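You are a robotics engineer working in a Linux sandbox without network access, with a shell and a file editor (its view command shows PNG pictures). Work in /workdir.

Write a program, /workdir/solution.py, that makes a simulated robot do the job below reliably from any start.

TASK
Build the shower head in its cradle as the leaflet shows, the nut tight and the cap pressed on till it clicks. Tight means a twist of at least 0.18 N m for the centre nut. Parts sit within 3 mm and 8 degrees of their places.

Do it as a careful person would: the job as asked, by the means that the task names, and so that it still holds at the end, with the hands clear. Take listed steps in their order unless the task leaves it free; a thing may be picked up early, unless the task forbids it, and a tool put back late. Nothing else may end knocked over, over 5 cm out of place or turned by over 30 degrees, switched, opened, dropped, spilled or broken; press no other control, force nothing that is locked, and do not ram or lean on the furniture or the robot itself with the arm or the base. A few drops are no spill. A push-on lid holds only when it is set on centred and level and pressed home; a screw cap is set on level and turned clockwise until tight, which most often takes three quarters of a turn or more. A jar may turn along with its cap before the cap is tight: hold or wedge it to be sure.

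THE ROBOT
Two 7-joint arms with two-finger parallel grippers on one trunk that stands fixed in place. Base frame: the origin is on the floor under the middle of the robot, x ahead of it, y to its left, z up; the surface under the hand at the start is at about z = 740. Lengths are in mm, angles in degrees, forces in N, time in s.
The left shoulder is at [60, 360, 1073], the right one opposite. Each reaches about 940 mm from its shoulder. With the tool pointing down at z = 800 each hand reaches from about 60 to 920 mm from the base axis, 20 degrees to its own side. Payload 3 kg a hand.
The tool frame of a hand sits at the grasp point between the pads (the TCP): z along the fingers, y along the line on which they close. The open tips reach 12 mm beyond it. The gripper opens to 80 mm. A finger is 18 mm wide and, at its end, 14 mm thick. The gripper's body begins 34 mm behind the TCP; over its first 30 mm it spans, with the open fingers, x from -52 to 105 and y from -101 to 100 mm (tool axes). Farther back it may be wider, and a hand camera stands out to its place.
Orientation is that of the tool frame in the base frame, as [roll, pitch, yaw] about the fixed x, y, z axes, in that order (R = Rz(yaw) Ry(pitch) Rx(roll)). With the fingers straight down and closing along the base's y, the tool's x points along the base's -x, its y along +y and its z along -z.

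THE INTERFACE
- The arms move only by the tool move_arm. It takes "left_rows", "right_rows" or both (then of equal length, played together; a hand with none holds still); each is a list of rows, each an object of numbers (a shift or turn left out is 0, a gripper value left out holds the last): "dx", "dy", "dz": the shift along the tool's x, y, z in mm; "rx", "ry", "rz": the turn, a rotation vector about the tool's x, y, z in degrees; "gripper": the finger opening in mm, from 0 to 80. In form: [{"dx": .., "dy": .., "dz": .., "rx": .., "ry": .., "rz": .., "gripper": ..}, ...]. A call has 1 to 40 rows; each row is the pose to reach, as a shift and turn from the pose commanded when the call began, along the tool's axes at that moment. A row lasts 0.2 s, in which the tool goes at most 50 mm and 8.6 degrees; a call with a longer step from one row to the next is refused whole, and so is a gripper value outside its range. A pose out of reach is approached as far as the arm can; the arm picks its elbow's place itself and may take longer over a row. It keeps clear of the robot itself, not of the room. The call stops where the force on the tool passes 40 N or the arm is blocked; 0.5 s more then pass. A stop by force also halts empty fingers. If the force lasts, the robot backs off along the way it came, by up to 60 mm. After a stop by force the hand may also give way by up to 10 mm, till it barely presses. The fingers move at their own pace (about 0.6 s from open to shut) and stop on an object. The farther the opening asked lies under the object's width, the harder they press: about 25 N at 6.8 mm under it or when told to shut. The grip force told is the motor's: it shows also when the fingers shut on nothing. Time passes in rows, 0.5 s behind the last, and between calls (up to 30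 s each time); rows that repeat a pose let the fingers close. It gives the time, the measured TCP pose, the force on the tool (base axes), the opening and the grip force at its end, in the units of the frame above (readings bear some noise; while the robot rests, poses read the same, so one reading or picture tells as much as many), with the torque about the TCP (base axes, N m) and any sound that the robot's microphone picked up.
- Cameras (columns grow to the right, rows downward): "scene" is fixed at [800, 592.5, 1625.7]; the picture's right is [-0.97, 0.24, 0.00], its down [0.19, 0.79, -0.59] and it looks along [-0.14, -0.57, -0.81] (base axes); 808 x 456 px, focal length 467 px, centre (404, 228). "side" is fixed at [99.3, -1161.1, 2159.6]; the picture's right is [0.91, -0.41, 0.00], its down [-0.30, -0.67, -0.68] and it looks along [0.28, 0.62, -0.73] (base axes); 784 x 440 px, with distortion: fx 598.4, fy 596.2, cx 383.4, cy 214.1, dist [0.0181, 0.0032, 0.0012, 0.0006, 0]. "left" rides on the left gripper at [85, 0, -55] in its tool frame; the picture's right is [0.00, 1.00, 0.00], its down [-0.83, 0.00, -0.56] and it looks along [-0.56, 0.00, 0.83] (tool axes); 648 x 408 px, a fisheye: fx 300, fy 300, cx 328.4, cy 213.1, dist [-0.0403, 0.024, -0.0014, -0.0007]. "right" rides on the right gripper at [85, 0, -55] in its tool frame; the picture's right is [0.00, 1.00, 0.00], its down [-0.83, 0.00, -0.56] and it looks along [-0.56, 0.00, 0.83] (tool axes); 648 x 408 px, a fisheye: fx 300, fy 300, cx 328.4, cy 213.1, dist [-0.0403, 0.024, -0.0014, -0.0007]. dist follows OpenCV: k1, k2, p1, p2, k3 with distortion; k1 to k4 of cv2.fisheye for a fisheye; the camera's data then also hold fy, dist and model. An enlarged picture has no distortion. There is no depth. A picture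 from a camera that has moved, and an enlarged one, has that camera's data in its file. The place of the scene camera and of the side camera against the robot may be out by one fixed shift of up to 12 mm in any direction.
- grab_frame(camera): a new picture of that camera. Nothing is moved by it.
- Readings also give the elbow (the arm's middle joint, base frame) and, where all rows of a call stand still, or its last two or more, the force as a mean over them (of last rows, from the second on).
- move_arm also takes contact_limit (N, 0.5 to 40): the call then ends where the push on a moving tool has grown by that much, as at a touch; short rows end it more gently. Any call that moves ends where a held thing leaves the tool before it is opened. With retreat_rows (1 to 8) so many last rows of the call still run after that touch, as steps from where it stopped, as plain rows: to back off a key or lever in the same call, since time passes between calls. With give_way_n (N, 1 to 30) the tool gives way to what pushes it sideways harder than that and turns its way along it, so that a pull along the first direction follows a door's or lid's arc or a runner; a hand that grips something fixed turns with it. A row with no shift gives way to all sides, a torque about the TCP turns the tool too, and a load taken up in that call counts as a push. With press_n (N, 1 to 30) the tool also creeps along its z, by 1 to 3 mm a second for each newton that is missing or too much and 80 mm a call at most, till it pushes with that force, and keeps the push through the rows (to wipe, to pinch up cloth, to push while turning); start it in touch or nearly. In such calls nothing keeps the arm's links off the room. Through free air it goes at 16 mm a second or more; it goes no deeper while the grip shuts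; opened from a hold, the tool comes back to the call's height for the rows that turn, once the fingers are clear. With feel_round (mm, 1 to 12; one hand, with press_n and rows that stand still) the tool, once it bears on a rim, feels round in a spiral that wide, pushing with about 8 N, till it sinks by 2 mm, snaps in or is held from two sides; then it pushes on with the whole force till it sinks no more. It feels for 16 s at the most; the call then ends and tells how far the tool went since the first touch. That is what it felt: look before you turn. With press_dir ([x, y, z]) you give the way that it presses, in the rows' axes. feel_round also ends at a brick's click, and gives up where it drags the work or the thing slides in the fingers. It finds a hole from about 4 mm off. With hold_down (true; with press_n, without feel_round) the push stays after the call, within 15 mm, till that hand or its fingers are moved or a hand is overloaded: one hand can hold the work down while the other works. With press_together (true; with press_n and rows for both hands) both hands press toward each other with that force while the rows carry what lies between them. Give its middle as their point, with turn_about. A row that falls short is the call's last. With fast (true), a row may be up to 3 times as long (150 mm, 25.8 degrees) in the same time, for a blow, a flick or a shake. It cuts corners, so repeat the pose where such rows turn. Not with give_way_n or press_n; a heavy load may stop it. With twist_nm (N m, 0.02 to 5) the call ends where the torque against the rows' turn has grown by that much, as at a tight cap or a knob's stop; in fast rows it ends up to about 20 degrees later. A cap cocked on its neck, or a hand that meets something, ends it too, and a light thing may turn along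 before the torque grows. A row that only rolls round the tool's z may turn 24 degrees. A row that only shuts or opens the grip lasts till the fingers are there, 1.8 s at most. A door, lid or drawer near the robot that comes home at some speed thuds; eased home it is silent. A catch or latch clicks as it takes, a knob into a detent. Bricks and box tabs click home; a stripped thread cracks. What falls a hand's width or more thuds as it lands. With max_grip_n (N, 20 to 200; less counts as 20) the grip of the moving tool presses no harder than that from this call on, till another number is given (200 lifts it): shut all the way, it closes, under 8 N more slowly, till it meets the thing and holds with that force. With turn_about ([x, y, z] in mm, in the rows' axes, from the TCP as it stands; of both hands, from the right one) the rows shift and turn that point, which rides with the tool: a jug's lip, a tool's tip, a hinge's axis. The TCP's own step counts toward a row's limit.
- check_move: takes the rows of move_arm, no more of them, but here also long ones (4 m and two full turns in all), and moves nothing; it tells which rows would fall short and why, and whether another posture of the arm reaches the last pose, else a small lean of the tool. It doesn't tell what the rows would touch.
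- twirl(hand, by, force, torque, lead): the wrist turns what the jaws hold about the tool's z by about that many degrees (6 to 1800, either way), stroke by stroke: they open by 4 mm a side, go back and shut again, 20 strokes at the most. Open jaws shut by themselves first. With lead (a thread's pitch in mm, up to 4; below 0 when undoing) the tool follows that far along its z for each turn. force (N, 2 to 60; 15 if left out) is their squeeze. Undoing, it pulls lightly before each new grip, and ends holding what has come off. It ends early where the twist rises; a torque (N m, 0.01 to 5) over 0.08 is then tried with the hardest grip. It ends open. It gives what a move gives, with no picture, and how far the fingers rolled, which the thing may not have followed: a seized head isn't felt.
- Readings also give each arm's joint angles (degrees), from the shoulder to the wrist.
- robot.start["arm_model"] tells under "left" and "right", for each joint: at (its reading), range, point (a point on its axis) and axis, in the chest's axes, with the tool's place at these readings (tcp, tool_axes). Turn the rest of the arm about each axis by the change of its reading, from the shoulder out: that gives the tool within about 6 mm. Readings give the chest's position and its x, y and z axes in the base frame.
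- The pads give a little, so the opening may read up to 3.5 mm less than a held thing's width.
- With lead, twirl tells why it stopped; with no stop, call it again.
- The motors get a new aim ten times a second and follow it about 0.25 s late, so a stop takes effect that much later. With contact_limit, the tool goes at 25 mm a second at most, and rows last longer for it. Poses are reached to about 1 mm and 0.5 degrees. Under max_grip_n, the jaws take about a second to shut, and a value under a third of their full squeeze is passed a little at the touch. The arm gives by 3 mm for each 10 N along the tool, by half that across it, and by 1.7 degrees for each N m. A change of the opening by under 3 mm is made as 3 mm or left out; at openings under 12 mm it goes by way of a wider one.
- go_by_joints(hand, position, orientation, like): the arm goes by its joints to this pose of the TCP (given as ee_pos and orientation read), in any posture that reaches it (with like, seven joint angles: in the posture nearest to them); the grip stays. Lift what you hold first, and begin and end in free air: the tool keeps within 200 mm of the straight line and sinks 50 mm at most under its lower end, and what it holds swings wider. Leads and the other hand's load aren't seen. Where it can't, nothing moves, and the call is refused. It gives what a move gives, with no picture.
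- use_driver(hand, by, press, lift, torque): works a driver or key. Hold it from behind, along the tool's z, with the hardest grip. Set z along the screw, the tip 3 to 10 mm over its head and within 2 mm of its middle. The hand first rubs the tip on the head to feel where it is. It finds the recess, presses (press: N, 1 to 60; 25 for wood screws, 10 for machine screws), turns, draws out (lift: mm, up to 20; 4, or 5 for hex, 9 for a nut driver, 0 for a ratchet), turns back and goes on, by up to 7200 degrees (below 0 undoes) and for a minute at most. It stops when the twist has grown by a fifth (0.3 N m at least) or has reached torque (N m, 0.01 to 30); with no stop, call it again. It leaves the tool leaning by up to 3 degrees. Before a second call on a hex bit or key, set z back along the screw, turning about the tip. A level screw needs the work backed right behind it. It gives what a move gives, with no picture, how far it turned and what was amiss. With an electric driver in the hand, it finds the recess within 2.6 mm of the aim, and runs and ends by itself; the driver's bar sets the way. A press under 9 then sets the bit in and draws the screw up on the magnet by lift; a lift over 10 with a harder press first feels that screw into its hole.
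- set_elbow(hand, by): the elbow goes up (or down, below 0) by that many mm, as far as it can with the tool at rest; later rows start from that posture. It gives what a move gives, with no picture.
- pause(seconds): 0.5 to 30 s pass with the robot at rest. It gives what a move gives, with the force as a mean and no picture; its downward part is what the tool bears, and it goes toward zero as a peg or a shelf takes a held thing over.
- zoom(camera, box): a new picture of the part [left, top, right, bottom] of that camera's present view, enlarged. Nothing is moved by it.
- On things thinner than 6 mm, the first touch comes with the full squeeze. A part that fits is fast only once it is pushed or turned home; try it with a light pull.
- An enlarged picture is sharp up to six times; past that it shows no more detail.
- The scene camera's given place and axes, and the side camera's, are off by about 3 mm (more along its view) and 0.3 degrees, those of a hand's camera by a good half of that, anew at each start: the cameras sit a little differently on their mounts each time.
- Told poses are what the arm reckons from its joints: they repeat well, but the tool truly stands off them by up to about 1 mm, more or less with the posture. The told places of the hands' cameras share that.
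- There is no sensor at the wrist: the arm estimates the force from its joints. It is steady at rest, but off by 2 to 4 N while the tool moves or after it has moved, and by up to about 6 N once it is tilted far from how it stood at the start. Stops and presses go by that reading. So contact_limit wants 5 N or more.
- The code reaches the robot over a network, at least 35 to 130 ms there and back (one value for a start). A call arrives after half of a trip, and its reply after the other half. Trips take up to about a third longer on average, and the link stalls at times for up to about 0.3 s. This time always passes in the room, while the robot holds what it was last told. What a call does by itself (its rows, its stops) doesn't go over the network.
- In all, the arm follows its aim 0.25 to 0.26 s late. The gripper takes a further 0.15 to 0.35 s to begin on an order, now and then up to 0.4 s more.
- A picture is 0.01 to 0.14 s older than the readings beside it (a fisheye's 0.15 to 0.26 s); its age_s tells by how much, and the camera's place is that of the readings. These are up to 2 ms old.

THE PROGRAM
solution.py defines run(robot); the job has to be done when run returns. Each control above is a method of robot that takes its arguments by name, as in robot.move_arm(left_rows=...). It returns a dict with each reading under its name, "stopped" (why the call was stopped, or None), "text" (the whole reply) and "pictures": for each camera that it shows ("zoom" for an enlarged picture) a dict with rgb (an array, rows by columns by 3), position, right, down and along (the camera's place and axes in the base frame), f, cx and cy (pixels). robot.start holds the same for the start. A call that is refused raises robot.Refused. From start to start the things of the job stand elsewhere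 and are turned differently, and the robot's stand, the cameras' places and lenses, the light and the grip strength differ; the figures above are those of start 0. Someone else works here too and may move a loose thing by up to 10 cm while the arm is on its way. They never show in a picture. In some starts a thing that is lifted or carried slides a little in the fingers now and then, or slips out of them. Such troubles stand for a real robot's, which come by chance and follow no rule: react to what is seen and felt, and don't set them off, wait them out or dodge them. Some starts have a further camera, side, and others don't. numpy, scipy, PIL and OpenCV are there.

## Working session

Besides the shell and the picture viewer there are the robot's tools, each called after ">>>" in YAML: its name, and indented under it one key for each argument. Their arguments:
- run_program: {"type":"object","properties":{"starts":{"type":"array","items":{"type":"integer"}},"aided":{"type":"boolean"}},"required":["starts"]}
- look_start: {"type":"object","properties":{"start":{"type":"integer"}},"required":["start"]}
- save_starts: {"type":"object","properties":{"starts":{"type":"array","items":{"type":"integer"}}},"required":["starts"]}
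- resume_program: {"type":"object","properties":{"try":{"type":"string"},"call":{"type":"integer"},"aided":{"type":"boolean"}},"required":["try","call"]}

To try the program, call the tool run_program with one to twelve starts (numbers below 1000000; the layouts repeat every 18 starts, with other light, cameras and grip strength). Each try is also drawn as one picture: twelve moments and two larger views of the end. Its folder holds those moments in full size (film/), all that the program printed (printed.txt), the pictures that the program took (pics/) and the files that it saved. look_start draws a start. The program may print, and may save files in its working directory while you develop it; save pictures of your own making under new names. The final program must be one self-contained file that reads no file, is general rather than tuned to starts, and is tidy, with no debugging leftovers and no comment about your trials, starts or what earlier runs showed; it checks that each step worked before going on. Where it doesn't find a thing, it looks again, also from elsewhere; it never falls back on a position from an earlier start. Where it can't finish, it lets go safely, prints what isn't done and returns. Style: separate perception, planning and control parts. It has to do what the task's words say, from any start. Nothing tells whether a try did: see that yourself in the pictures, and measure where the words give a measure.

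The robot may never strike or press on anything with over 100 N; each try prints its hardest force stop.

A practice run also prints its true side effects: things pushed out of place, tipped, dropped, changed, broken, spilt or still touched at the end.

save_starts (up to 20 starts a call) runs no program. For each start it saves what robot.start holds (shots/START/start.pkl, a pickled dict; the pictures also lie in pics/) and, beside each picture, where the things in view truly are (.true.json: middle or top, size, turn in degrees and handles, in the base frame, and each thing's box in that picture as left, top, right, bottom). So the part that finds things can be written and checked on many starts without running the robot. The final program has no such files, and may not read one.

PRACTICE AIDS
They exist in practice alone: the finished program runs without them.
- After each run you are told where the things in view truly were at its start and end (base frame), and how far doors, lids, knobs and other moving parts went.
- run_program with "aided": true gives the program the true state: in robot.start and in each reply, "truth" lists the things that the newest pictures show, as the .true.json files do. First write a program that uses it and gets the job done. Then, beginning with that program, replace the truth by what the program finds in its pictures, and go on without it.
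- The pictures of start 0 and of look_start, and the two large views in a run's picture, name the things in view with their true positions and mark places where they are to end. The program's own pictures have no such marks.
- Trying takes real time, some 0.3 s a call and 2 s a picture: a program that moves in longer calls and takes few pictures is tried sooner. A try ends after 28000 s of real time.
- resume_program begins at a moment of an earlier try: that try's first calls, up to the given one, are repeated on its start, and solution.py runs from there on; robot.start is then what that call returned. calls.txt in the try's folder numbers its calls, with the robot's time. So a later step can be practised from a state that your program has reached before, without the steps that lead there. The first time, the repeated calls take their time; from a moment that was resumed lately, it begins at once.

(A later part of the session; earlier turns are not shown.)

```bash
cd /workdir; ls; wc -l dev/src/*; cat dev/src/10_base.py dev/src/20_models.py
```

```text
dev
pics
runs
shots
solution.py
start0
view
   99 dev/src/10_base.py
  194 dev/src/20_models.py
  190 dev/src/30_fit.py
   23 dev/src/35_calib.py
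  210 dev/src/40_detect.py
   51 dev/src/50_plan.py
  277 dev/src/55_grasp.py
  162 dev/src/60_control.py
  393 dev/src/70_job.py
 1599 total
"""Assemble a shower head in its cradle with a two-armed robot.

Sections: geometry, part models, perception, planning, control, the job.
Lengths are in mm, angles in degrees, forces in N.  A pose is a 4 x 4 matrix;
the frame of a part lies in the middle of its underside, z along its axis.
"""
import contextlib
import math
from dataclasses import dataclass, field

import cv2
import numpy as np
from scipy import ndimage
from scipy.optimize import least_squares
from scipy.spatial.transform import Rotation


# ------------------------------------------------------------------ geometry

UP = np.array([0.0, 0.0, 1.0])
AREA_CORNER, AREA_SIZE = np.array([220, -720]), np.array([940, 1440])    # what the maps cover


def pose(position=(0, 0, 0), rotation=None):
    matrix = np.eye(4)
    matrix[:3, 3] = position
    if rotation is not None:
        matrix[:3, :3] = rotation
    return matrix


def turn(vector):
    """Rotation matrix of a rotation vector."""
    return Rotation.from_rotvec(np.array(vector, float), degrees=True).as_matrix()


def turn_vector(rotation):
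    return Rotation.from_matrix(rotation).as_rotvec(degrees=True)


def inverse(frame):
    return pose(-frame[:3, :3].T @ frame[:3, 3], frame[:3, :3].T)


def apply(frame, points):
    return np.asarray(points, float) @ frame[:3, :3].T + frame[:3, 3]


def apply_each(frames, points):
    frames = np.asarray(frames)
    return points @ frames[:, :3, :3].transpose(0, 2, 1) + frames[:, None, :3, 3]


def shifted(frame, shift):
    return pose(shift) @ frame


def raised(frame, height):
    return shifted(frame, UP * height)


def upright(position, yaw=0.0):
    return pose(position, turn(UP * yaw))


def turned(frame, angle):
    """A pose turned about its own z."""
    return frame @ upright((0, 0, 0), angle)


def wrap(angle, period=360.0):
    return (angle + period / 2) % period - period / 2


def heading(vector):
    return math.degrees(math.atan2(vector[1], vector[0]))


def direction(angle):
    return np.array([math.cos(math.radians(angle)), math.sin(math.radians(angle)), 0.0])


def yaw_of(frame):
    return heading(frame[:3, 0])


def tilt_of(frame):
    return math.degrees(math.acos(np.clip(frame[2, 2], -1, 1)))


def apart(a, b):
    """Horizontal distance between the origins of two poses."""
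    return float(np.linalg.norm(a[:2, 3] - b[:2, 3]))


def pointing(yaw, lean=0.0):
    """Tool rotation with the fingers down, the hand camera facing `yaw`,
    and the fingers swung toward `yaw` by `lean`."""
    return turn(UP * yaw) @ turn([0, -lean, 0]) @ np.diag([-1.0, 1.0, -1.0])


# --------------------------------------------------------------- part models

POD_CIRCLE = 46.0       # radius on which the six sockets and holes lie
FLOOR, LEDGE, RIM, SHOULDER, POST_TOP = 49.0, 61.0, 75.0, 94.8, 106.0   # heights in the housing
CARRIER_PLATE = 3.8     # thickness of the carrier under its sockets
TABLE_GUESS = 740.0     # until the cameras have measured it
REST_HEIGHT = 10        # the wooden rests
LEAFLET_SLOPE, LEAFLET_HEIGHT = 2.0, 275.0


@dataclass(eq=False)
class Model:
    """A part as a body of revolution; all figures are (radius, height)."""
    name: str
    tint: str
    profile: list                               # outline of the solid
    edges: list                                 # circles that show as edges
    walls: list = field(default_factory=list)   # (radius, low, high) silhouettes
    sixfold: list = field(default_factory=list)  # circles round each socket or hole
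    sockets: tuple = None                       # six raised rings
    grip: tuple = None                          # gripped wall's radius, finger tips' height
    grip_low: float = 1.2                       # lowest height that leaning tips may have
    by_wall: bool = False                       # a ring that is pinched by its wall
    hull: list = None                           # outline round blades that one sees through

    CELL = 0.2

    def __post_init__(self):
        corners = np.array(self.profile, float)
        self.radius, self.height = corners.max(axis=0)
        self.bore = corners[:, 0].min()
        self.large = self.radius > 50
        self._core = cv2.erode(self._section(self.profile), np.ones((5, 5), np.uint8)).astype(bool)
        solid = self._section(self.hull or self.profile)
        self._tops = np.where(solid.any(axis=0),
                              (len(solid) - 1 - solid[::-1].argmax(axis=0)) * self.CELL, -np.inf)

    def _section(self, corners):
        cells = np.round(np.array(corners) / self.CELL).astype(np.int32)
        return cv2.fillPoly(np.zeros(cells.max(axis=0)[::-1] + 3, np.uint8), [cells], 1)

    @property
    def width(self):
        """What lies between the fingers."""
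        return self.radius - self.bore if self.by_wall else 2 * self.grip[0]

    def encloses(self, points):
        """Which points of the part's frame lie well inside it."""
        column = (np.hypot(points[..., 0], points[..., 1]) / self.CELL).astype(int)
        row = np.floor(points[..., 2] / self.CELL).astype(int)
        rows, columns = self._core.shape
        return (row >= 0) & self._core[np.clip(row, 0, rows - 1), np.minimum(column, columns - 1)]

    def top(self, radius):
        """Height of the upper surface at these radii; minus infinity beside the part."""
        return self._tops[np.minimum((radius / self.CELL).astype(int), len(self._tops) - 1)]

    def outline(self, eye):
        """Points and tangents of the edges, for an eye given in the part's frame."""
        circles = [(np.zeros(3), *edge) for edge in self.edges]
        circles += [(POD_CIRCLE * direction(angle), *edge)
                    for edge in self.sixfold for angle in range(0, 360, 60)]
        points, tangents = [], []
        for centre, radius, height in circles:
            count = int(np.clip(2.5 * radius, 20, 110)) if centre.any() else int(np.clip(4 * radius, 40, 110))
            angles = np.arange(count) * (2 * np.pi / count)
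            out = np.stack([np.cos(angles), np.sin(angles), 0 * angles], axis=1)
            points.append(centre + radius * out + height * UP)
            tangents.append(np.cross(UP, out))
        distance = np.hypot(eye[0], eye[1])
        for radius, low, high in self.walls:
            if distance > 2 * radius:
                heights = np.arange(low + 0.7, high - 0.5, max(0.8, (high - low) / 24))
                for side in (-1, 1):
                    angle = heading(eye) + side * math.degrees(math.acos(radius / distance))
                    points.append(radius * direction(angle) + np.outer(heights, UP))
                    tangents.append(np.tile(UP, (len(heights), 1)))
        return np.concatenate(points), np.concatenate(tangents)


def ring(inner, outer, height):
    return [(inner, 0), (outer, 0), (outer, height), (inner, height)]


def pod(name, tint):
    return Model(name, tint, [(0, 0), (14, 0), (14, 10), (11.8, 10), (11.8, 18), (10, 20), (0, 20)],
                 edges=[(13.9, 0.4), (13.9, 10), (11.7, 18), (9.9, 20)],
                 walls=[(13.9, 0, 10), (11.7, 11, 18)], grip=(11.8, 11.5), grip_low=11.0)


HOUSING = Model(
    "housing", "pale",
    [(0, 0), (82, 0), (82, 5), (66, 5), (66, 45), (78, 45), (78, RIM), (74.4, RIM), (74.4, LEDGE),
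     (65.9, LEDGE), (65.9, FLOOR), (6, FLOOR), (6, SHOULDER), (4.8, SHOULDER), (4.8, 103.5),
     (4, POST_TOP), (0, POST_TOP)],
    edges=[(77.95, RIM - 0.35), (74.4, RIM), (65.9, LEDGE), (4, POST_TOP)],
    walls=[(6, FLOOR + 4, SHOULDER - 1)])
STRAINER = Model("strainer", "pale", ring(6.5, 17, 9),
                 edges=[(6.5, 9), (17, 8.55), (17, 0.3), (6.5, 0)], grip=(17, 2.5))
LIMITER = Model("flow limiter", "green", ring(6.5, 12.5, 8.5),
                edges=[(6.5, 8.5), (12.5, 8.1), (12.5, 0.3), (6.5, 0)],
                walls=[(12.5, 0, 8)], grip=(12.5, 2.0))
SEAL = Model("seal", "dark", ring(66.4, 73.1, 5.6),
             edges=[(66.4, 5.6), (73.1, 5.1), (66.4, 0.2), (73.1, 0.4)], grip=(69.75, 1.6), by_wall=True)
CARRIER = Model(
    "pod carrier", "pale",
    [(6.7, 0), (73.5, 0), (73.5, CARRIER_PLATE), (12, CARRIER_PLATE), (12, 14), (11, 15), (6.7, 15)],
    edges=[(73.5, 3.1), (73.5, 0.3), (6.7, 15), (12, 13.9)],
    sixfold=[(4.9, 3.7), (14.6, 7.9), (16.5, 7.4)], sockets=(16.5, 8.0), grip=(12, 9.0), grip_low=5.0)
RAIN_POD, MIST_POD = pod("rain pod", "blue"), pod("mist pod", "orange")
TURBINE = Model("turbine", "red", [(12.5, 0), (24, 0), (24, 1.2), (16.5, 1.2), (16.5, 9.3), (12.5, 9.3)],
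                edges=[(12.5, 9.3), (16.5, 8.9), (24, 0.4), (12.5, 0)], grip=(24, 2.5),
                hull=ring(12.5, 24, 9.3))
FACE = Model(
    "spray face", "pale",
    [(74.5, 0), (78, 0), (78, 10), (19, 10), (19, 18.5), (18, 19.7), (6.7, 19.7), (6.7, 7), (74.5, 7)],
    edges=[(78, 8.8), (77.3, 10), (6.7, 19.7), (19, 18.5), (18, 19.7)],
    sixfold=[(12.6, 10)], grip=(19, 11.5), grip_low=11.2)
NUT = Model("centre nut", "brass", ring(5.4, 15, 12), edges=[(5.4, 12), (15, 11.5), (15, 0.4)], grip=(15, 2.0))
CAP = Model("trim cap", "dark", [(15.3, 0), (19, 0), (19, 14), (16.9, 16), (0, 16), (0, 13), (15.3, 13)],
            edges=[(19, 14), (16.9, 16), (18.7, 0.3)], walls=[(18.7, 0, 10)], grip=(19, 4.0))


@dataclass(eq=False)
class Step:
    """One step of the leaflet."""
    model: Model
    seat: float             # height of the part's place
    guide: float            # height from which it has to be centred
    drop: float = 0.0       # how far over its place the fingers may let it go
    proud: float = 0.0      # how far over its place it rests until it is screwed or pressed on
    socket: float = None    # bearing of its socket on the carrier

    @property
    def poise(self):
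        """The height from which the part is lowered."""
        return max(POST_TOP + 7, self.guide + 13)


CARRIER_SEAT = LEDGE + SEAL.height
DECK = CARRIER_SEAT + CARRIER_PLATE
STEPS = [
    Step(STRAINER, FLOOR, SHOULDER, drop=16),
    Step(LIMITER, FLOOR + STRAINER.height, SHOULDER, drop=9),
    Step(SEAL, LEDGE, RIM, drop=14),
    Step(CARRIER, CARRIER_SEAT, SHOULDER, drop=5),
    *[Step(RAIN_POD, DECK, DECK + 4.2, drop=1.5, socket=angle) for angle in (60, 180, 300)],
    *[Step(MIST_POD, DECK, DECK + 4.2, drop=1.5, socket=angle) for angle in (0, 120, 240)],
    Step(TURBINE, DECK, CARRIER_SEAT + CARRIER.height, drop=10),
    Step(FACE, RIM, SHOULDER - 7, drop=6),
    Step(NUT, SHOULDER, POST_TOP, proud=9.2),
    Step(CAP, SHOULDER, SHOULDER + NUT.height, proud=2),
]
THREAD_PITCH = 1.5


@dataclass(eq=False)
class Thing:
    model: Model
    pose: np.ndarray

    @property
    def middle(self):
        return apply(self.pose, UP * self.model.height / 2)

    def encloses(self, points):
        return self.model.encloses(apply(inverse(self.pose), points))

    def top(self, places):
        """Height of the upper surface over horizontal places."""
        offsets = places - self.middle[:2]
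        slope = offsets @ self.pose[:2, 2] / self.pose[2, 2]
        heights = self.model.top(np.linalg.norm(offsets, axis=-1))
        if self.model.sockets:
            radius, height = self.model.sockets
            for angle in range(0, 360, 60):
                centre = apply(self.pose, POD_CIRCLE * direction(angle))[:2]
                heights[np.linalg.norm(places - centre, axis=-1) < radius] = height
        return self.pose[2, 3] - slope + heights


@dataclass
class Gripper:
    """Fingers and palm at a tool pose, as far as they hide things from the camera."""
    pose: np.ndarray
    opening: float

    def encloses(self, points):
        x, y, z = np.moveaxis(apply(inverse(self.pose), points), -1, 0)
        out = np.abs(y) - self.opening / 2
        finger = (np.abs(x) < 11) & (z < 13) & (out > -1.2) & (out < np.clip(10 - z, 15.5, 29))
        return finger | ((np.abs(x) < 33) & (z < -33))
```

```bash
cd /workdir; cat dev/src/30_fit.py dev/src/35_calib.py
```

```text
# ---------------------------------------------------------------- perception

class View:
    """A picture with the pose and the lens of its camera."""

    def __init__(self, picture, frame):
        self.rgb = np.asarray(picture["rgb"])
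        self.frame = frame
        self.eye = frame[:3, 3]
        self.focal = np.array([picture["f"], picture.get("fy", picture["f"])], float)
        self.centre = np.array([picture["cx"], picture["cy"]], float)
        self.model = picture.get("model")
        self.distortion = picture.get("dist")
        self.size = np.array(self.rgb.shape[1::-1])
        self._gradients = {}

    def project(self, points):
        local = (np.asarray(points, float) - self.eye) @ self.frame[:3, :3]
        depth = local[..., 2:]
        if self.model == "fisheye":
            radius = np.maximum(np.linalg.norm(local[..., :2], axis=-1, keepdims=True), 1e-9)
            angle = np.arctan2(radius, depth)
            bent = angle * np.polyval([*self.distortion[3::-1], 1.0], angle ** 2)
            plane = local[..., :2] * bent / radius
        else:
            plane = local[..., :2] / np.maximum(depth, 1e-3)
        return plane * self.focal + self.centre

    def contains(self, pixels, margin=3):
        return np.all((pixels > margin) & (pixels < self.size - 1 - margin), axis=-1)

    def scale(self, point):
        """Pixels per mm at a point."""
        return self.focal[0] / max(np.linalg.norm(point - self.eye), 1.0)

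    def edge_strength(self, pixels, normals, blur):
        """Contrast across the normals, less the contrast along the edge."""
        blur = round(blur, 1)
        if blur not in self._gradients:
            smooth = cv2.GaussianBlur(np.sqrt(self.rgb.astype(np.float32) / 255 + 0.02), (0, 0), blur)
            self._gradients[blur] = [cv2.Sobel(smooth, -1, *axis) * (blur / 8)
                                     for axis in ((1, 0), (0, 1))]
        gx, gy = (sample(image, pixels) for image in self._gradients[blur])
        nx, ny = normals[..., :1], normals[..., 1:]
        across = np.linalg.norm(gx * nx + gy * ny, axis=-1)
        along = np.linalg.norm(gx * ny - gy * nx, axis=-1)
        return np.maximum(across - 1.5 * along, 0.0)


def sample(image, pixels):
    """Interpolated values of an image at an array of pixel places of any shape."""
    flat = np.asarray(pixels, np.float32).reshape(-1, 2)
    count, width = len(flat), 1024
    flat = np.pad(flat, ((0, -count % width + width), (0, 0))).reshape(-1, width, 2)
    values = cv2.remap(image, flat, None, cv2.INTER_LINEAR)
    return values.reshape(-1, *image.shape[2:])[:count].reshape(*pixels.shape[:-1], *image.shape[2:])


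def visible_outline(view, thing, blockers):
    """The edge points and tangents of a thing that nothing hides, in its own frame."""
    points, tangents = thing.model.outline(apply(inverse(thing.pose), view.eye))
    places = apply(thing.pose, points)
    seen = view.contains(view.project(places), margin=6)
    rays = view.eye - places[seen]
    rays /= np.linalg.norm(rays, axis=1, keepdims=True)
    steps = np.concatenate([np.arange(0.8, 20, 0.8), np.arange(20, 170, 1.6)])
    steps = steps[steps < np.linalg.norm(view.eye - thing.middle) - 10]
    paths = places[seen, None] + steps[:, None] * rays[:, None]
    hidden = np.zeros(len(paths), bool)
    for blocker in [thing, *blockers]:
        hidden |= blocker.encloses(paths).any(axis=1)
    seen[seen] = ~hidden
    return points[seen], tangents[seen]


@dataclass
class Fit:
    pose: np.ndarray
    support: float      # share of the visible outline that lies on edges of the picture
    count: int          # number of visible outline points


class EdgeFit:
    """Finds the pose of a thing by laying its outline on the edges of a picture.

    `spread` is the doubt about the guess: shifts along and turns about `axes`.
    """
    BLURS = np.array([1.0, 1.5, 2.3, 3.5, 5.5, 8.0])
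    FAINT = 0.004       # weakest contrast that counts as an edge

    def __init__(self, view, thing, spread, blockers=(), axes=np.eye(3)):
        self.view, self.thing, self.blockers, self.axes = view, thing, blockers, axes
        self.spread = np.maximum(np.array(spread, float), 1e-3)
        self.scale = view.scale(thing.middle)

    def solve(self):
        change = np.zeros(6)
        for improve in (self._search, self._polish):
            moved = Thing(self.thing.model, self._poses(change[None])[0])
            self.points, self.tangents = visible_outline(self.view, moved, self.blockers)
            if len(self.points) < 15:
                return Fit(self.thing.pose, 0.0, 0)
            change = improve(change)
        tolerance = max(1.3, 0.22 * self.scale)
        offsets, strengths, _ = self._nearest_edges(change, 2.5 * tolerance)
        support = np.mean((np.abs(offsets) < tolerance) & (strengths > self.FAINT))
        return Fit(self._poses(change[None])[0], float(support), len(self.points))

    def _poses(self, changes):
        changes = changes * self.spread
        turns = turn(changes[:, 3:] @ self.axes.T)
        middle, guess = self.thing.middle, self.thing.pose
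        poses = np.tile(np.eye(4), (len(changes), 1, 1))
        poses[:, :3, :3] = turns @ guess[:3, :3]
        poses[:, :3, 3] = middle + changes[:, :3] @ self.axes.T + turns @ (guess[:3, 3] - middle)
        return poses

    def _pixels(self, changes, points):
        return self.view.project(apply_each(self._poses(changes), points))

    def _normals(self, change):
        along = (self._pixels(change[None], self.points + 0.05 * self.tangents)
                 - self._pixels(change[None], self.points))[0]
        along /= np.linalg.norm(along, axis=1, keepdims=True) + 1e-12
        return along[:, ::-1] * [1, -1]

    def _search(self, mean):
        """Cross-entropy search, from a blurred picture to a sharp one."""
        random = np.random.default_rng(0)
        covariance = np.eye(6)
        chosen = slice(None, None, max(1, len(self.points) // 220))
        for stage in range(14):
            changes = random.multivariate_normal(mean, covariance, 900 if stage == 0 else 260)
            changes[0] = mean
            pixels, normals = self._pixels(changes, self.points[chosen]), self._normals(mean)[chosen]
            scatter = np.sqrt(np.mean(np.sum((pixels - pixels[0]) * normals, axis=-1) ** 2))
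            if scatter < 0.6:
                break
            blur = self.BLURS[np.abs(self.BLURS - scatter / 3.5).argmin()]
            strength = self.view.edge_strength(pixels, normals, blur)
            scores = np.mean(strength / (strength + 0.02), axis=1) - 0.002 * np.sum(changes ** 2, axis=1)
            best = changes[np.argsort(-scores)[:24]]
            weights = np.log(25 / np.arange(1, 25))
            mean = np.average(best, axis=0, weights=weights)
            covariance = 0.8 * np.cov(best.T, aweights=weights) + 0.2 * covariance
        return mean

    def _nearest_edges(self, change, reach):
        pixels, normals = self._pixels(change[None], self.points)[0], self._normals(change)
        steps = np.linspace(-reach, reach, 2 * int(4 * reach) + 1)
        strength = self.view.edge_strength(pixels[:, None] + steps[:, None] * normals[:, None],
                                           normals[:, None], 1.0)
        strength = ndimage.gaussian_filter1d(strength, 1.5, axis=1, mode="nearest")
        peaks = np.zeros_like(strength)
        inner = strength[:, 1:-1]
        peaks[:, 1:-1] = inner * ((inner >= strength[:, :-2]) & (inner > strength[:, 2:]))
        best = np.argmax(peaks * np.exp(-2 * (steps / reach) ** 2), axis=1)
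        return steps[best], peaks[np.arange(len(best)), best], normals

    def _polish(self, change):
        """Gauss-Newton steps toward the nearest edges."""
        noise = max(0.7, 0.1 * self.scale)
        for reach in noise * np.array([5, 4, 3, 3, 3]):
            offsets, strengths, normals = self._nearest_edges(change, reach)
            pixels = self._pixels(np.vstack([change, change + 1e-3 * np.eye(6)]), self.points)
            slopes = np.sum((pixels[1:] - pixels[0]) * normals, axis=-1).T / 1e-3
            weights = strengths ** 2 / (strengths ** 2 + (2 * self.FAINT) ** 2)
            weights = weights / (noise ** 2 + offsets ** 2) * min(1.0, 40 / len(offsets))
            change = change + np.linalg.solve(slopes.T @ (weights[:, None] * slopes) + np.eye(6),
                                              slopes.T @ (weights * offsets) - change)
        return change


def best_fit(view, thing, spreads, blockers=(), axes=np.eye(3)):
    """Tries ever wider doubts about a guess until the outline fits well."""
    best = None
    for spread in spreads:
        fit = EdgeFit(view, thing, spread, blockers, axes).solve()
        if best is None or fit.support > best.support + 0.06:
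            best = fit
        if best.support > 0.8:
            break
    return best


def camera_frame(picture):
    axes = np.array([picture["right"], picture["down"], picture["along"]], float).T
    return pose(picture["position"], Rotation.from_matrix(axes).as_matrix())


def calibrate(mount, sightings):
    """Corrects the told camera mount from sightings of the housing.

    A sighting is the tool's pose and the housing's pose in the camera's frame.
    Gives the mount and the housing's pose.
    """
    marks = np.outer([RIM - 10, POST_TOP], UP)

    def corrected(values):
        return mount @ pose(values[:3], turn(values[3:6]))

    def mismatch(values):
        return np.concatenate([apply(tool @ corrected(values) @ seen, marks) - (values[6:] + marks)
                               for tool, seen in sightings]).ravel()

    def residuals(values):
        return np.concatenate([mismatch(values) / 0.3, values[:3] / 4.0, values[3:6] / 0.2])

    tool, seen = sightings[0]
    values = least_squares(residuals, [*np.zeros(6), *(tool @ mount @ seen)[:3, 3]], loss="soft_l1").x
    return corrected(values), pose(values[6:])
```

```bash
cd /workdir; cat dev/src/40_detect.py dev/src/50_plan.py
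```

```text
# Log brightness, redness and blueness against the table top: mean and spread.
TINTS = {
    "table": ((-0.10, 0.01, -0.01), (0.40, 0.055, 0.065)),
    "pale": ((0.50, 0.19, -0.23), (0.30, 0.06, 0.07)),
    "dark": ((-0.65, 0.16, -0.19), (0.25, 0.06, 0.07)),
    "green": ((-0.06, -0.44, -0.66), (0.35, 0.17, 0.17)),
    "blue": ((0.10, -0.34, 0.23), (0.35, 0.10, 0.08)),
    "red": ((-0.21, 0.95, -0.27), (0.35, 0.27, 0.12)),
    "brass": ((0.00, 0.35, -0.90), (0.45, 0.075, 0.20)),
    "orange": ((0.12, 0.65, -1.03), (0.35, 0.10, 0.18)),
    "wood": ((0.22, 0.39, -0.52), (0.30, 0.06, 0.08)),
}


def colour_features(rgb):
    red, green, blue = np.moveaxis(np.log(cv2.GaussianBlur(rgb.astype(np.float32), (0, 0), 0.8) + 6), -1, 0)
    return np.stack([(red + green + blue) / 3, red - green, blue - green], axis=-1)


def table_colour(features, seed=None):
    """The commonest colour among the features, or the one nearest to the seed."""
    colour = np.median(features, axis=0) if seed is None else seed
    for _ in range(3):
        near = np.linalg.norm((features - colour)[:, 1:], axis=1) < 0.09
        if near.sum() > 200:
            colour = np.median(features[near], axis=0)
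    return colour


def tint_shares(features):
    """How likely each tint is, for features that are taken against the table."""
    likelihoods = []
    for mean, spread in TINTS.values():
        distance = np.sum(((features - np.float32(mean)) / np.float32(spread)) ** 2, axis=-1)
        likelihoods.append((1 + distance / 8) ** -5.5 / np.prod(spread, dtype=np.float32))
    likelihoods = np.stack(likelihoods, axis=-1)
    return likelihoods / likelihoods.sum(axis=-1, keepdims=True)


def widened(mask, size):
    return ndimage.maximum_filter(mask, size)


def opened(mask, size):
    """The mask without what is narrower than `size` cells."""
    return widened(ndimage.minimum_filter(mask, size), size)


class TopView:
    """The tints of the work area as seen from above, put together from hand pictures."""
    CELL = 2
    SHAPE = tuple(AREA_SIZE // CELL)
    PLACES = np.moveaxis(np.indices(SHAPE, float), 0, -1) * CELL + AREA_CORNER

    def __init__(self, views, table):
        self.views, self.table = views, table
        self._layers = {}
        self._shares = []
        for view in views:
            features = colour_features(view.rgb)
            pixels, weights = self._footprint(view, 0)
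            colour = table_colour(sample(features, pixels[weights > 0.1]))
            self._shares.append(tint_shares(features - colour).astype(np.float32))

    def _footprint(self, view, height):
        points = np.dstack([self.PLACES, np.full(self.SHAPE, self.table + height)])
        local = (points - view.eye) @ view.frame[:3, :3]
        pixels = view.project(points)
        clear = (view.contains(pixels) & (local[..., 1] < 0.22 * local[..., 2])     # short of the fingers
                 & (np.hypot(local[..., 0], local[..., 1]) < 1.5 * local[..., 2]))  # within the lens
        steepness = (view.eye[2] - points[..., 2]) / np.linalg.norm(local, axis=-1)
        return pixels, clear * steepness ** 10

    def layer(self, height):
        """The share of each tint, and the cells that were seen, for things of this height."""
        if height not in self._layers:
            total, weight = np.zeros((*self.SHAPE, len(TINTS)), np.float32), np.zeros(self.SHAPE, np.float32)
            for view, shares in zip(self.views, self._shares):
                pixels, weights = self._footprint(view, height)
                seen = weights > 0
                columns, rows = np.round(pixels[seen]).astype(int).T
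                total[seen] += shares[rows, columns] * weights[seen, None]
                weight += weights
            shares = np.moveaxis(total / np.maximum(weight, 1e-9)[..., None], -1, 0)
            self._layers[height] = dict(zip(TINTS, shares)), weight > 0.01
        return self._layers[height]

    def ring_mean(self, values, seen, inner, outer):
        """For each cell, the mean of the values seen in a ring round it."""
        reach = math.ceil(outer / self.CELL)
        radii = self.CELL * np.hypot(*np.mgrid[-reach:reach + 1, -reach:reach + 1])
        kernel = np.float32((radii >= inner) & (radii <= outer))
        total, count = (cv2.filter2D(np.float32(image), -1, kernel / kernel.sum(), borderType=cv2.BORDER_CONSTANT)
                        for image in (values * seen, seen))
        return total / np.maximum(count, 0.75)

    def peaks(self, scores, least, spacing):
        """Places of the best scores, the best first."""
        scores, found = cv2.GaussianBlur(scores, (0, 0), 0.8), []
        while scores.max() > least and len(found) < 6:
            place = self.PLACES[np.unravel_index(scores.argmax(), self.SHAPE)]
            found.append((place, float(scores.max())))
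            scores[self.disc(place, spacing)] = 0
        return found

    def disc(self, place, radius):
        return np.sum((self.PLACES - place[:2]) ** 2, axis=-1) < radius ** 2

    def candidates(self, model, allowed=True):
        """Where the model's tint fills its shape and not its surroundings."""
        height = {HOUSING: RIM, SEAL: 14}.get(model, 12 if model.height > 14 else 7)
        shares, seen = self.layer(height)
        own, radius = shares[model.tint], model.radius
        if model is SEAL:
            scores = self.ring_mean(own, seen, 66, 74) - np.maximum(self.ring_mean(own, seen, 48, 58),
                                                                    self.ring_mean(own, seen, 82, 90))
        elif model.large:
            own = own + shares["dark"]
            scores = self.ring_mean(own, seen, 0.8 * radius, radius - 2) - self.ring_mean(own, seen, radius + 2, radius + 12)
            scores = np.minimum(scores, self.ring_mean(own, seen, 12, 30))
        else:
            scores = (self.ring_mean(own, seen, model.bore, 0.9 * radius)
                      - self.ring_mean(own, seen, radius + 5, radius + 12))
        return self.peaks(scores * allowed, 0.3, 1.5 * radius)

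    def hole_yaw(self, place):
        """The turn of the six holes or sockets of a disc."""
        shares, _ = self.layer(12)
        angles = np.radians(np.arange(0, 360, 3))
        circle = np.stack([np.cos(angles), np.sin(angles)], axis=1)
        cells = (place + np.multiply.outer(POD_CIRCLE + np.array([-3, 0, 3]), circle) - AREA_CORNER) / self.CELL
        pale = sample(np.ascontiguousarray(shares["pale"]), cells[..., ::-1]).mean(axis=0)
        return math.degrees(np.angle(np.sum(-pale * np.exp(6j * angles)))) / 6

    def confirm(self, model, place, blockers):
        """Fits a large thing's outline in the picture that shows it best."""
        height = 0 if model is HOUSING else 5
        guess = Thing(model, upright([*place, self.table + height], self.hole_yaw(place) if model.sixfold else 0))
        rim = [guess.middle + model.radius * direction(angle) for angle in range(0, 360, 30)]

        def worth(view):
            pixels = view.project(rim)
            shown = np.mean(view.contains(pixels) & (pixels[:, 1] < view.centre[1] + 0.25 * view.focal[1]))
            return shown ** 2 * view.scale(guess.middle)

        spread = [5, 5, 6, 0.3, 0.3, 0] if model is HOUSING else [4, 4, 5, 4, 4, 3 * bool(model.sixfold)]
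        return max((EdgeFit(view, guess, spread, blockers).solve()
                    for view in sorted(self.views, key=worth)[-2:]),
                   key=lambda fit: fit.support * min(fit.count, 250))

    def find_housing(self):
        fits = [self.confirm(HOUSING, place, []) for place, _ in self.candidates(HOUSING)[:3]]
        best = max(fits, key=lambda fit: fit.support, default=None)
        return Thing(HOUSING, pose(best.pose[:3, 3])) if best and best.support > 0.6 else None

    def bulk(self, things):
        """The cells that are neither table nor these things: the leaflet, the floor, the unseen."""
        shares, seen = self.layer(7)
        other = ~seen | (shares["table"] < 0.5)
        for thing in things:
            other &= ~self.disc(thing.middle, thing.model.radius * (1.5 if thing.model is HOUSING else 1.1))
        return opened(~opened(~other, 5), 33)

    def backdrop(self, things):
        """The cells from which on something tall, such as the leaflet, rises behind the table top."""
        bulk = self.bulk(things)
        foot = bulk & self.layer(7)[1] & np.maximum.accumulate(~bulk, axis=0)
        return np.maximum.accumulate(opened(foot, 5), axis=0)

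    def find_parts(self, wanted, housing):
        """The loose parts in view, for a list of the models that are still to be fitted."""
        options = []
        for model in [model for model in (SEAL, CARRIER, FACE) if model in wanted]:
            for place, _ in self.candidates(model, ~self.disc(housing.middle, 110))[:3]:
                fit = self.confirm(model, place, [housing])
                if fit.support > 0.55 and fit.count > 100:
                    options.append((fit.support, Thing(model, fit.pose)))
        things = []
        for _, thing in sorted(options, key=lambda option: -option[0]):
            if all(other.model is not thing.model and apart(other.pose, thing.pose) > 40 for other in things):
                things.append(thing)
        known = [housing, *things]
        allowed = ~widened(self.bulk(known) | self.backdrop(known), 9)
        allowed &= ~self.disc(housing.middle, HOUSING.radius + 8)
        for thing in things:
            if thing.model is not SEAL:
                allowed &= ~self.disc(thing.middle, thing.model.radius - 10)
        for model in dict.fromkeys(wanted):
            if not model.large:
                places = self.candidates(model, allowed)[:wanted.count(model)]
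                things += [Thing(model, pose([*place, self.table])) for place, _ in places]
        return things

    def fixtures(self, things):
        """Heights over the table of what stands there besides these things."""
        shares, seen = self.layer(REST_HEIGHT)
        wood = seen & (shares["wood"] + shares["brass"] + shares["orange"] > 0.4)
        for thing in things:
            if thing.model is HOUSING or not thing.model.large:
                wood &= ~self.disc(thing.middle, thing.model.radius + 2)
        backdrop = self.backdrop([thing for thing in things if thing.model.large])
        slope = np.minimum(LEAFLET_SLOPE * self.CELL * np.cumsum(backdrop, axis=0), LEAFLET_HEIGHT)
        return np.maximum(REST_HEIGHT * opened(wood, 3), ndimage.maximum_filter(slope, 7))

    def room(self):
        """For each cell, how far the bare table top reaches round it."""
        shares, seen = self.layer(7)
        return self.CELL * ndimage.distance_transform_edt(seen & ~opened(shares["table"] < 0.5, 3))


# ------------------------------------------------------------------ planning

class Arm:
    """What an arm reaches, and how its wrist gets from one pose to another."""
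    STRETCH = 708.0                 # usable distance from shoulder to wrist
    HAND, WRIST_OFFSET = 207.0, 88.0
    ROLL_RANGE = 150.0              # usable roll of the last joint to either side of its middle
    STROKE = 128.0                  # the part of it that is used for screwing

    def __init__(self, shoulder):
        self.shoulder = shoulder
        self.side = np.sign(shoulder[1])

    def bearing(self, point):
        return heading(point - self.shoulder)

    def neutral_yaw(self, point):
        """The tool's yaw with the last joint in the middle of its range."""
        return self.bearing(point) - 45.0 * self.side

    def yaw(self, tool):
        """The way the camera faces, counted so that the last joint never wraps."""
        return self.neutral_yaw(tool[:3, 3]) + self.roll(tool)

    def roll(self, tool):
        """How far the last joint is from the middle of its range."""
        across, along = tool[:3, 0], tool[:3, 2]
        facing = along * across[2] / (along[2] - 1) - across
        return wrap(heading(facing) - self.neutral_yaw(tool[:3, 3]))

    def stretch(self, tool):
        axis = tool[:3, 2]
        out = tool[:3, 3] - self.HAND * axis - self.shoulder
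        radial = out - (out @ axis) * axis
        return np.linalg.norm(out - self.WRIST_OFFSET * radial / np.linalg.norm(radial))

    def reaches(self, tool):
        return abs(self.roll(tool)) < self.ROLL_RANGE and 230 < self.stretch(tool) < self.STRETCH

    def line(self, start, end, shift, angle):
        """Poses on the straight way, at most `shift` mm and `angle` degrees apart."""
        spin = self.yaw(end) - self.yaw(start)
        swing = turn_vector(turn(-spin * UP) @ end[:3, :3] @ start[:3, :3].T)
        way = end[:3, 3] - start[:3, 3]
        count = max(1, math.ceil(max(np.linalg.norm(way) / shift,
                                     np.linalg.norm(swing + spin * UP) / angle * 1.03)))
        return [pose(start[:3, 3] + share * way,
                     turn(share * spin * UP) @ turn(share * swing) @ start[:3, :3])
                for share in np.arange(1, count + 1) / count]
```

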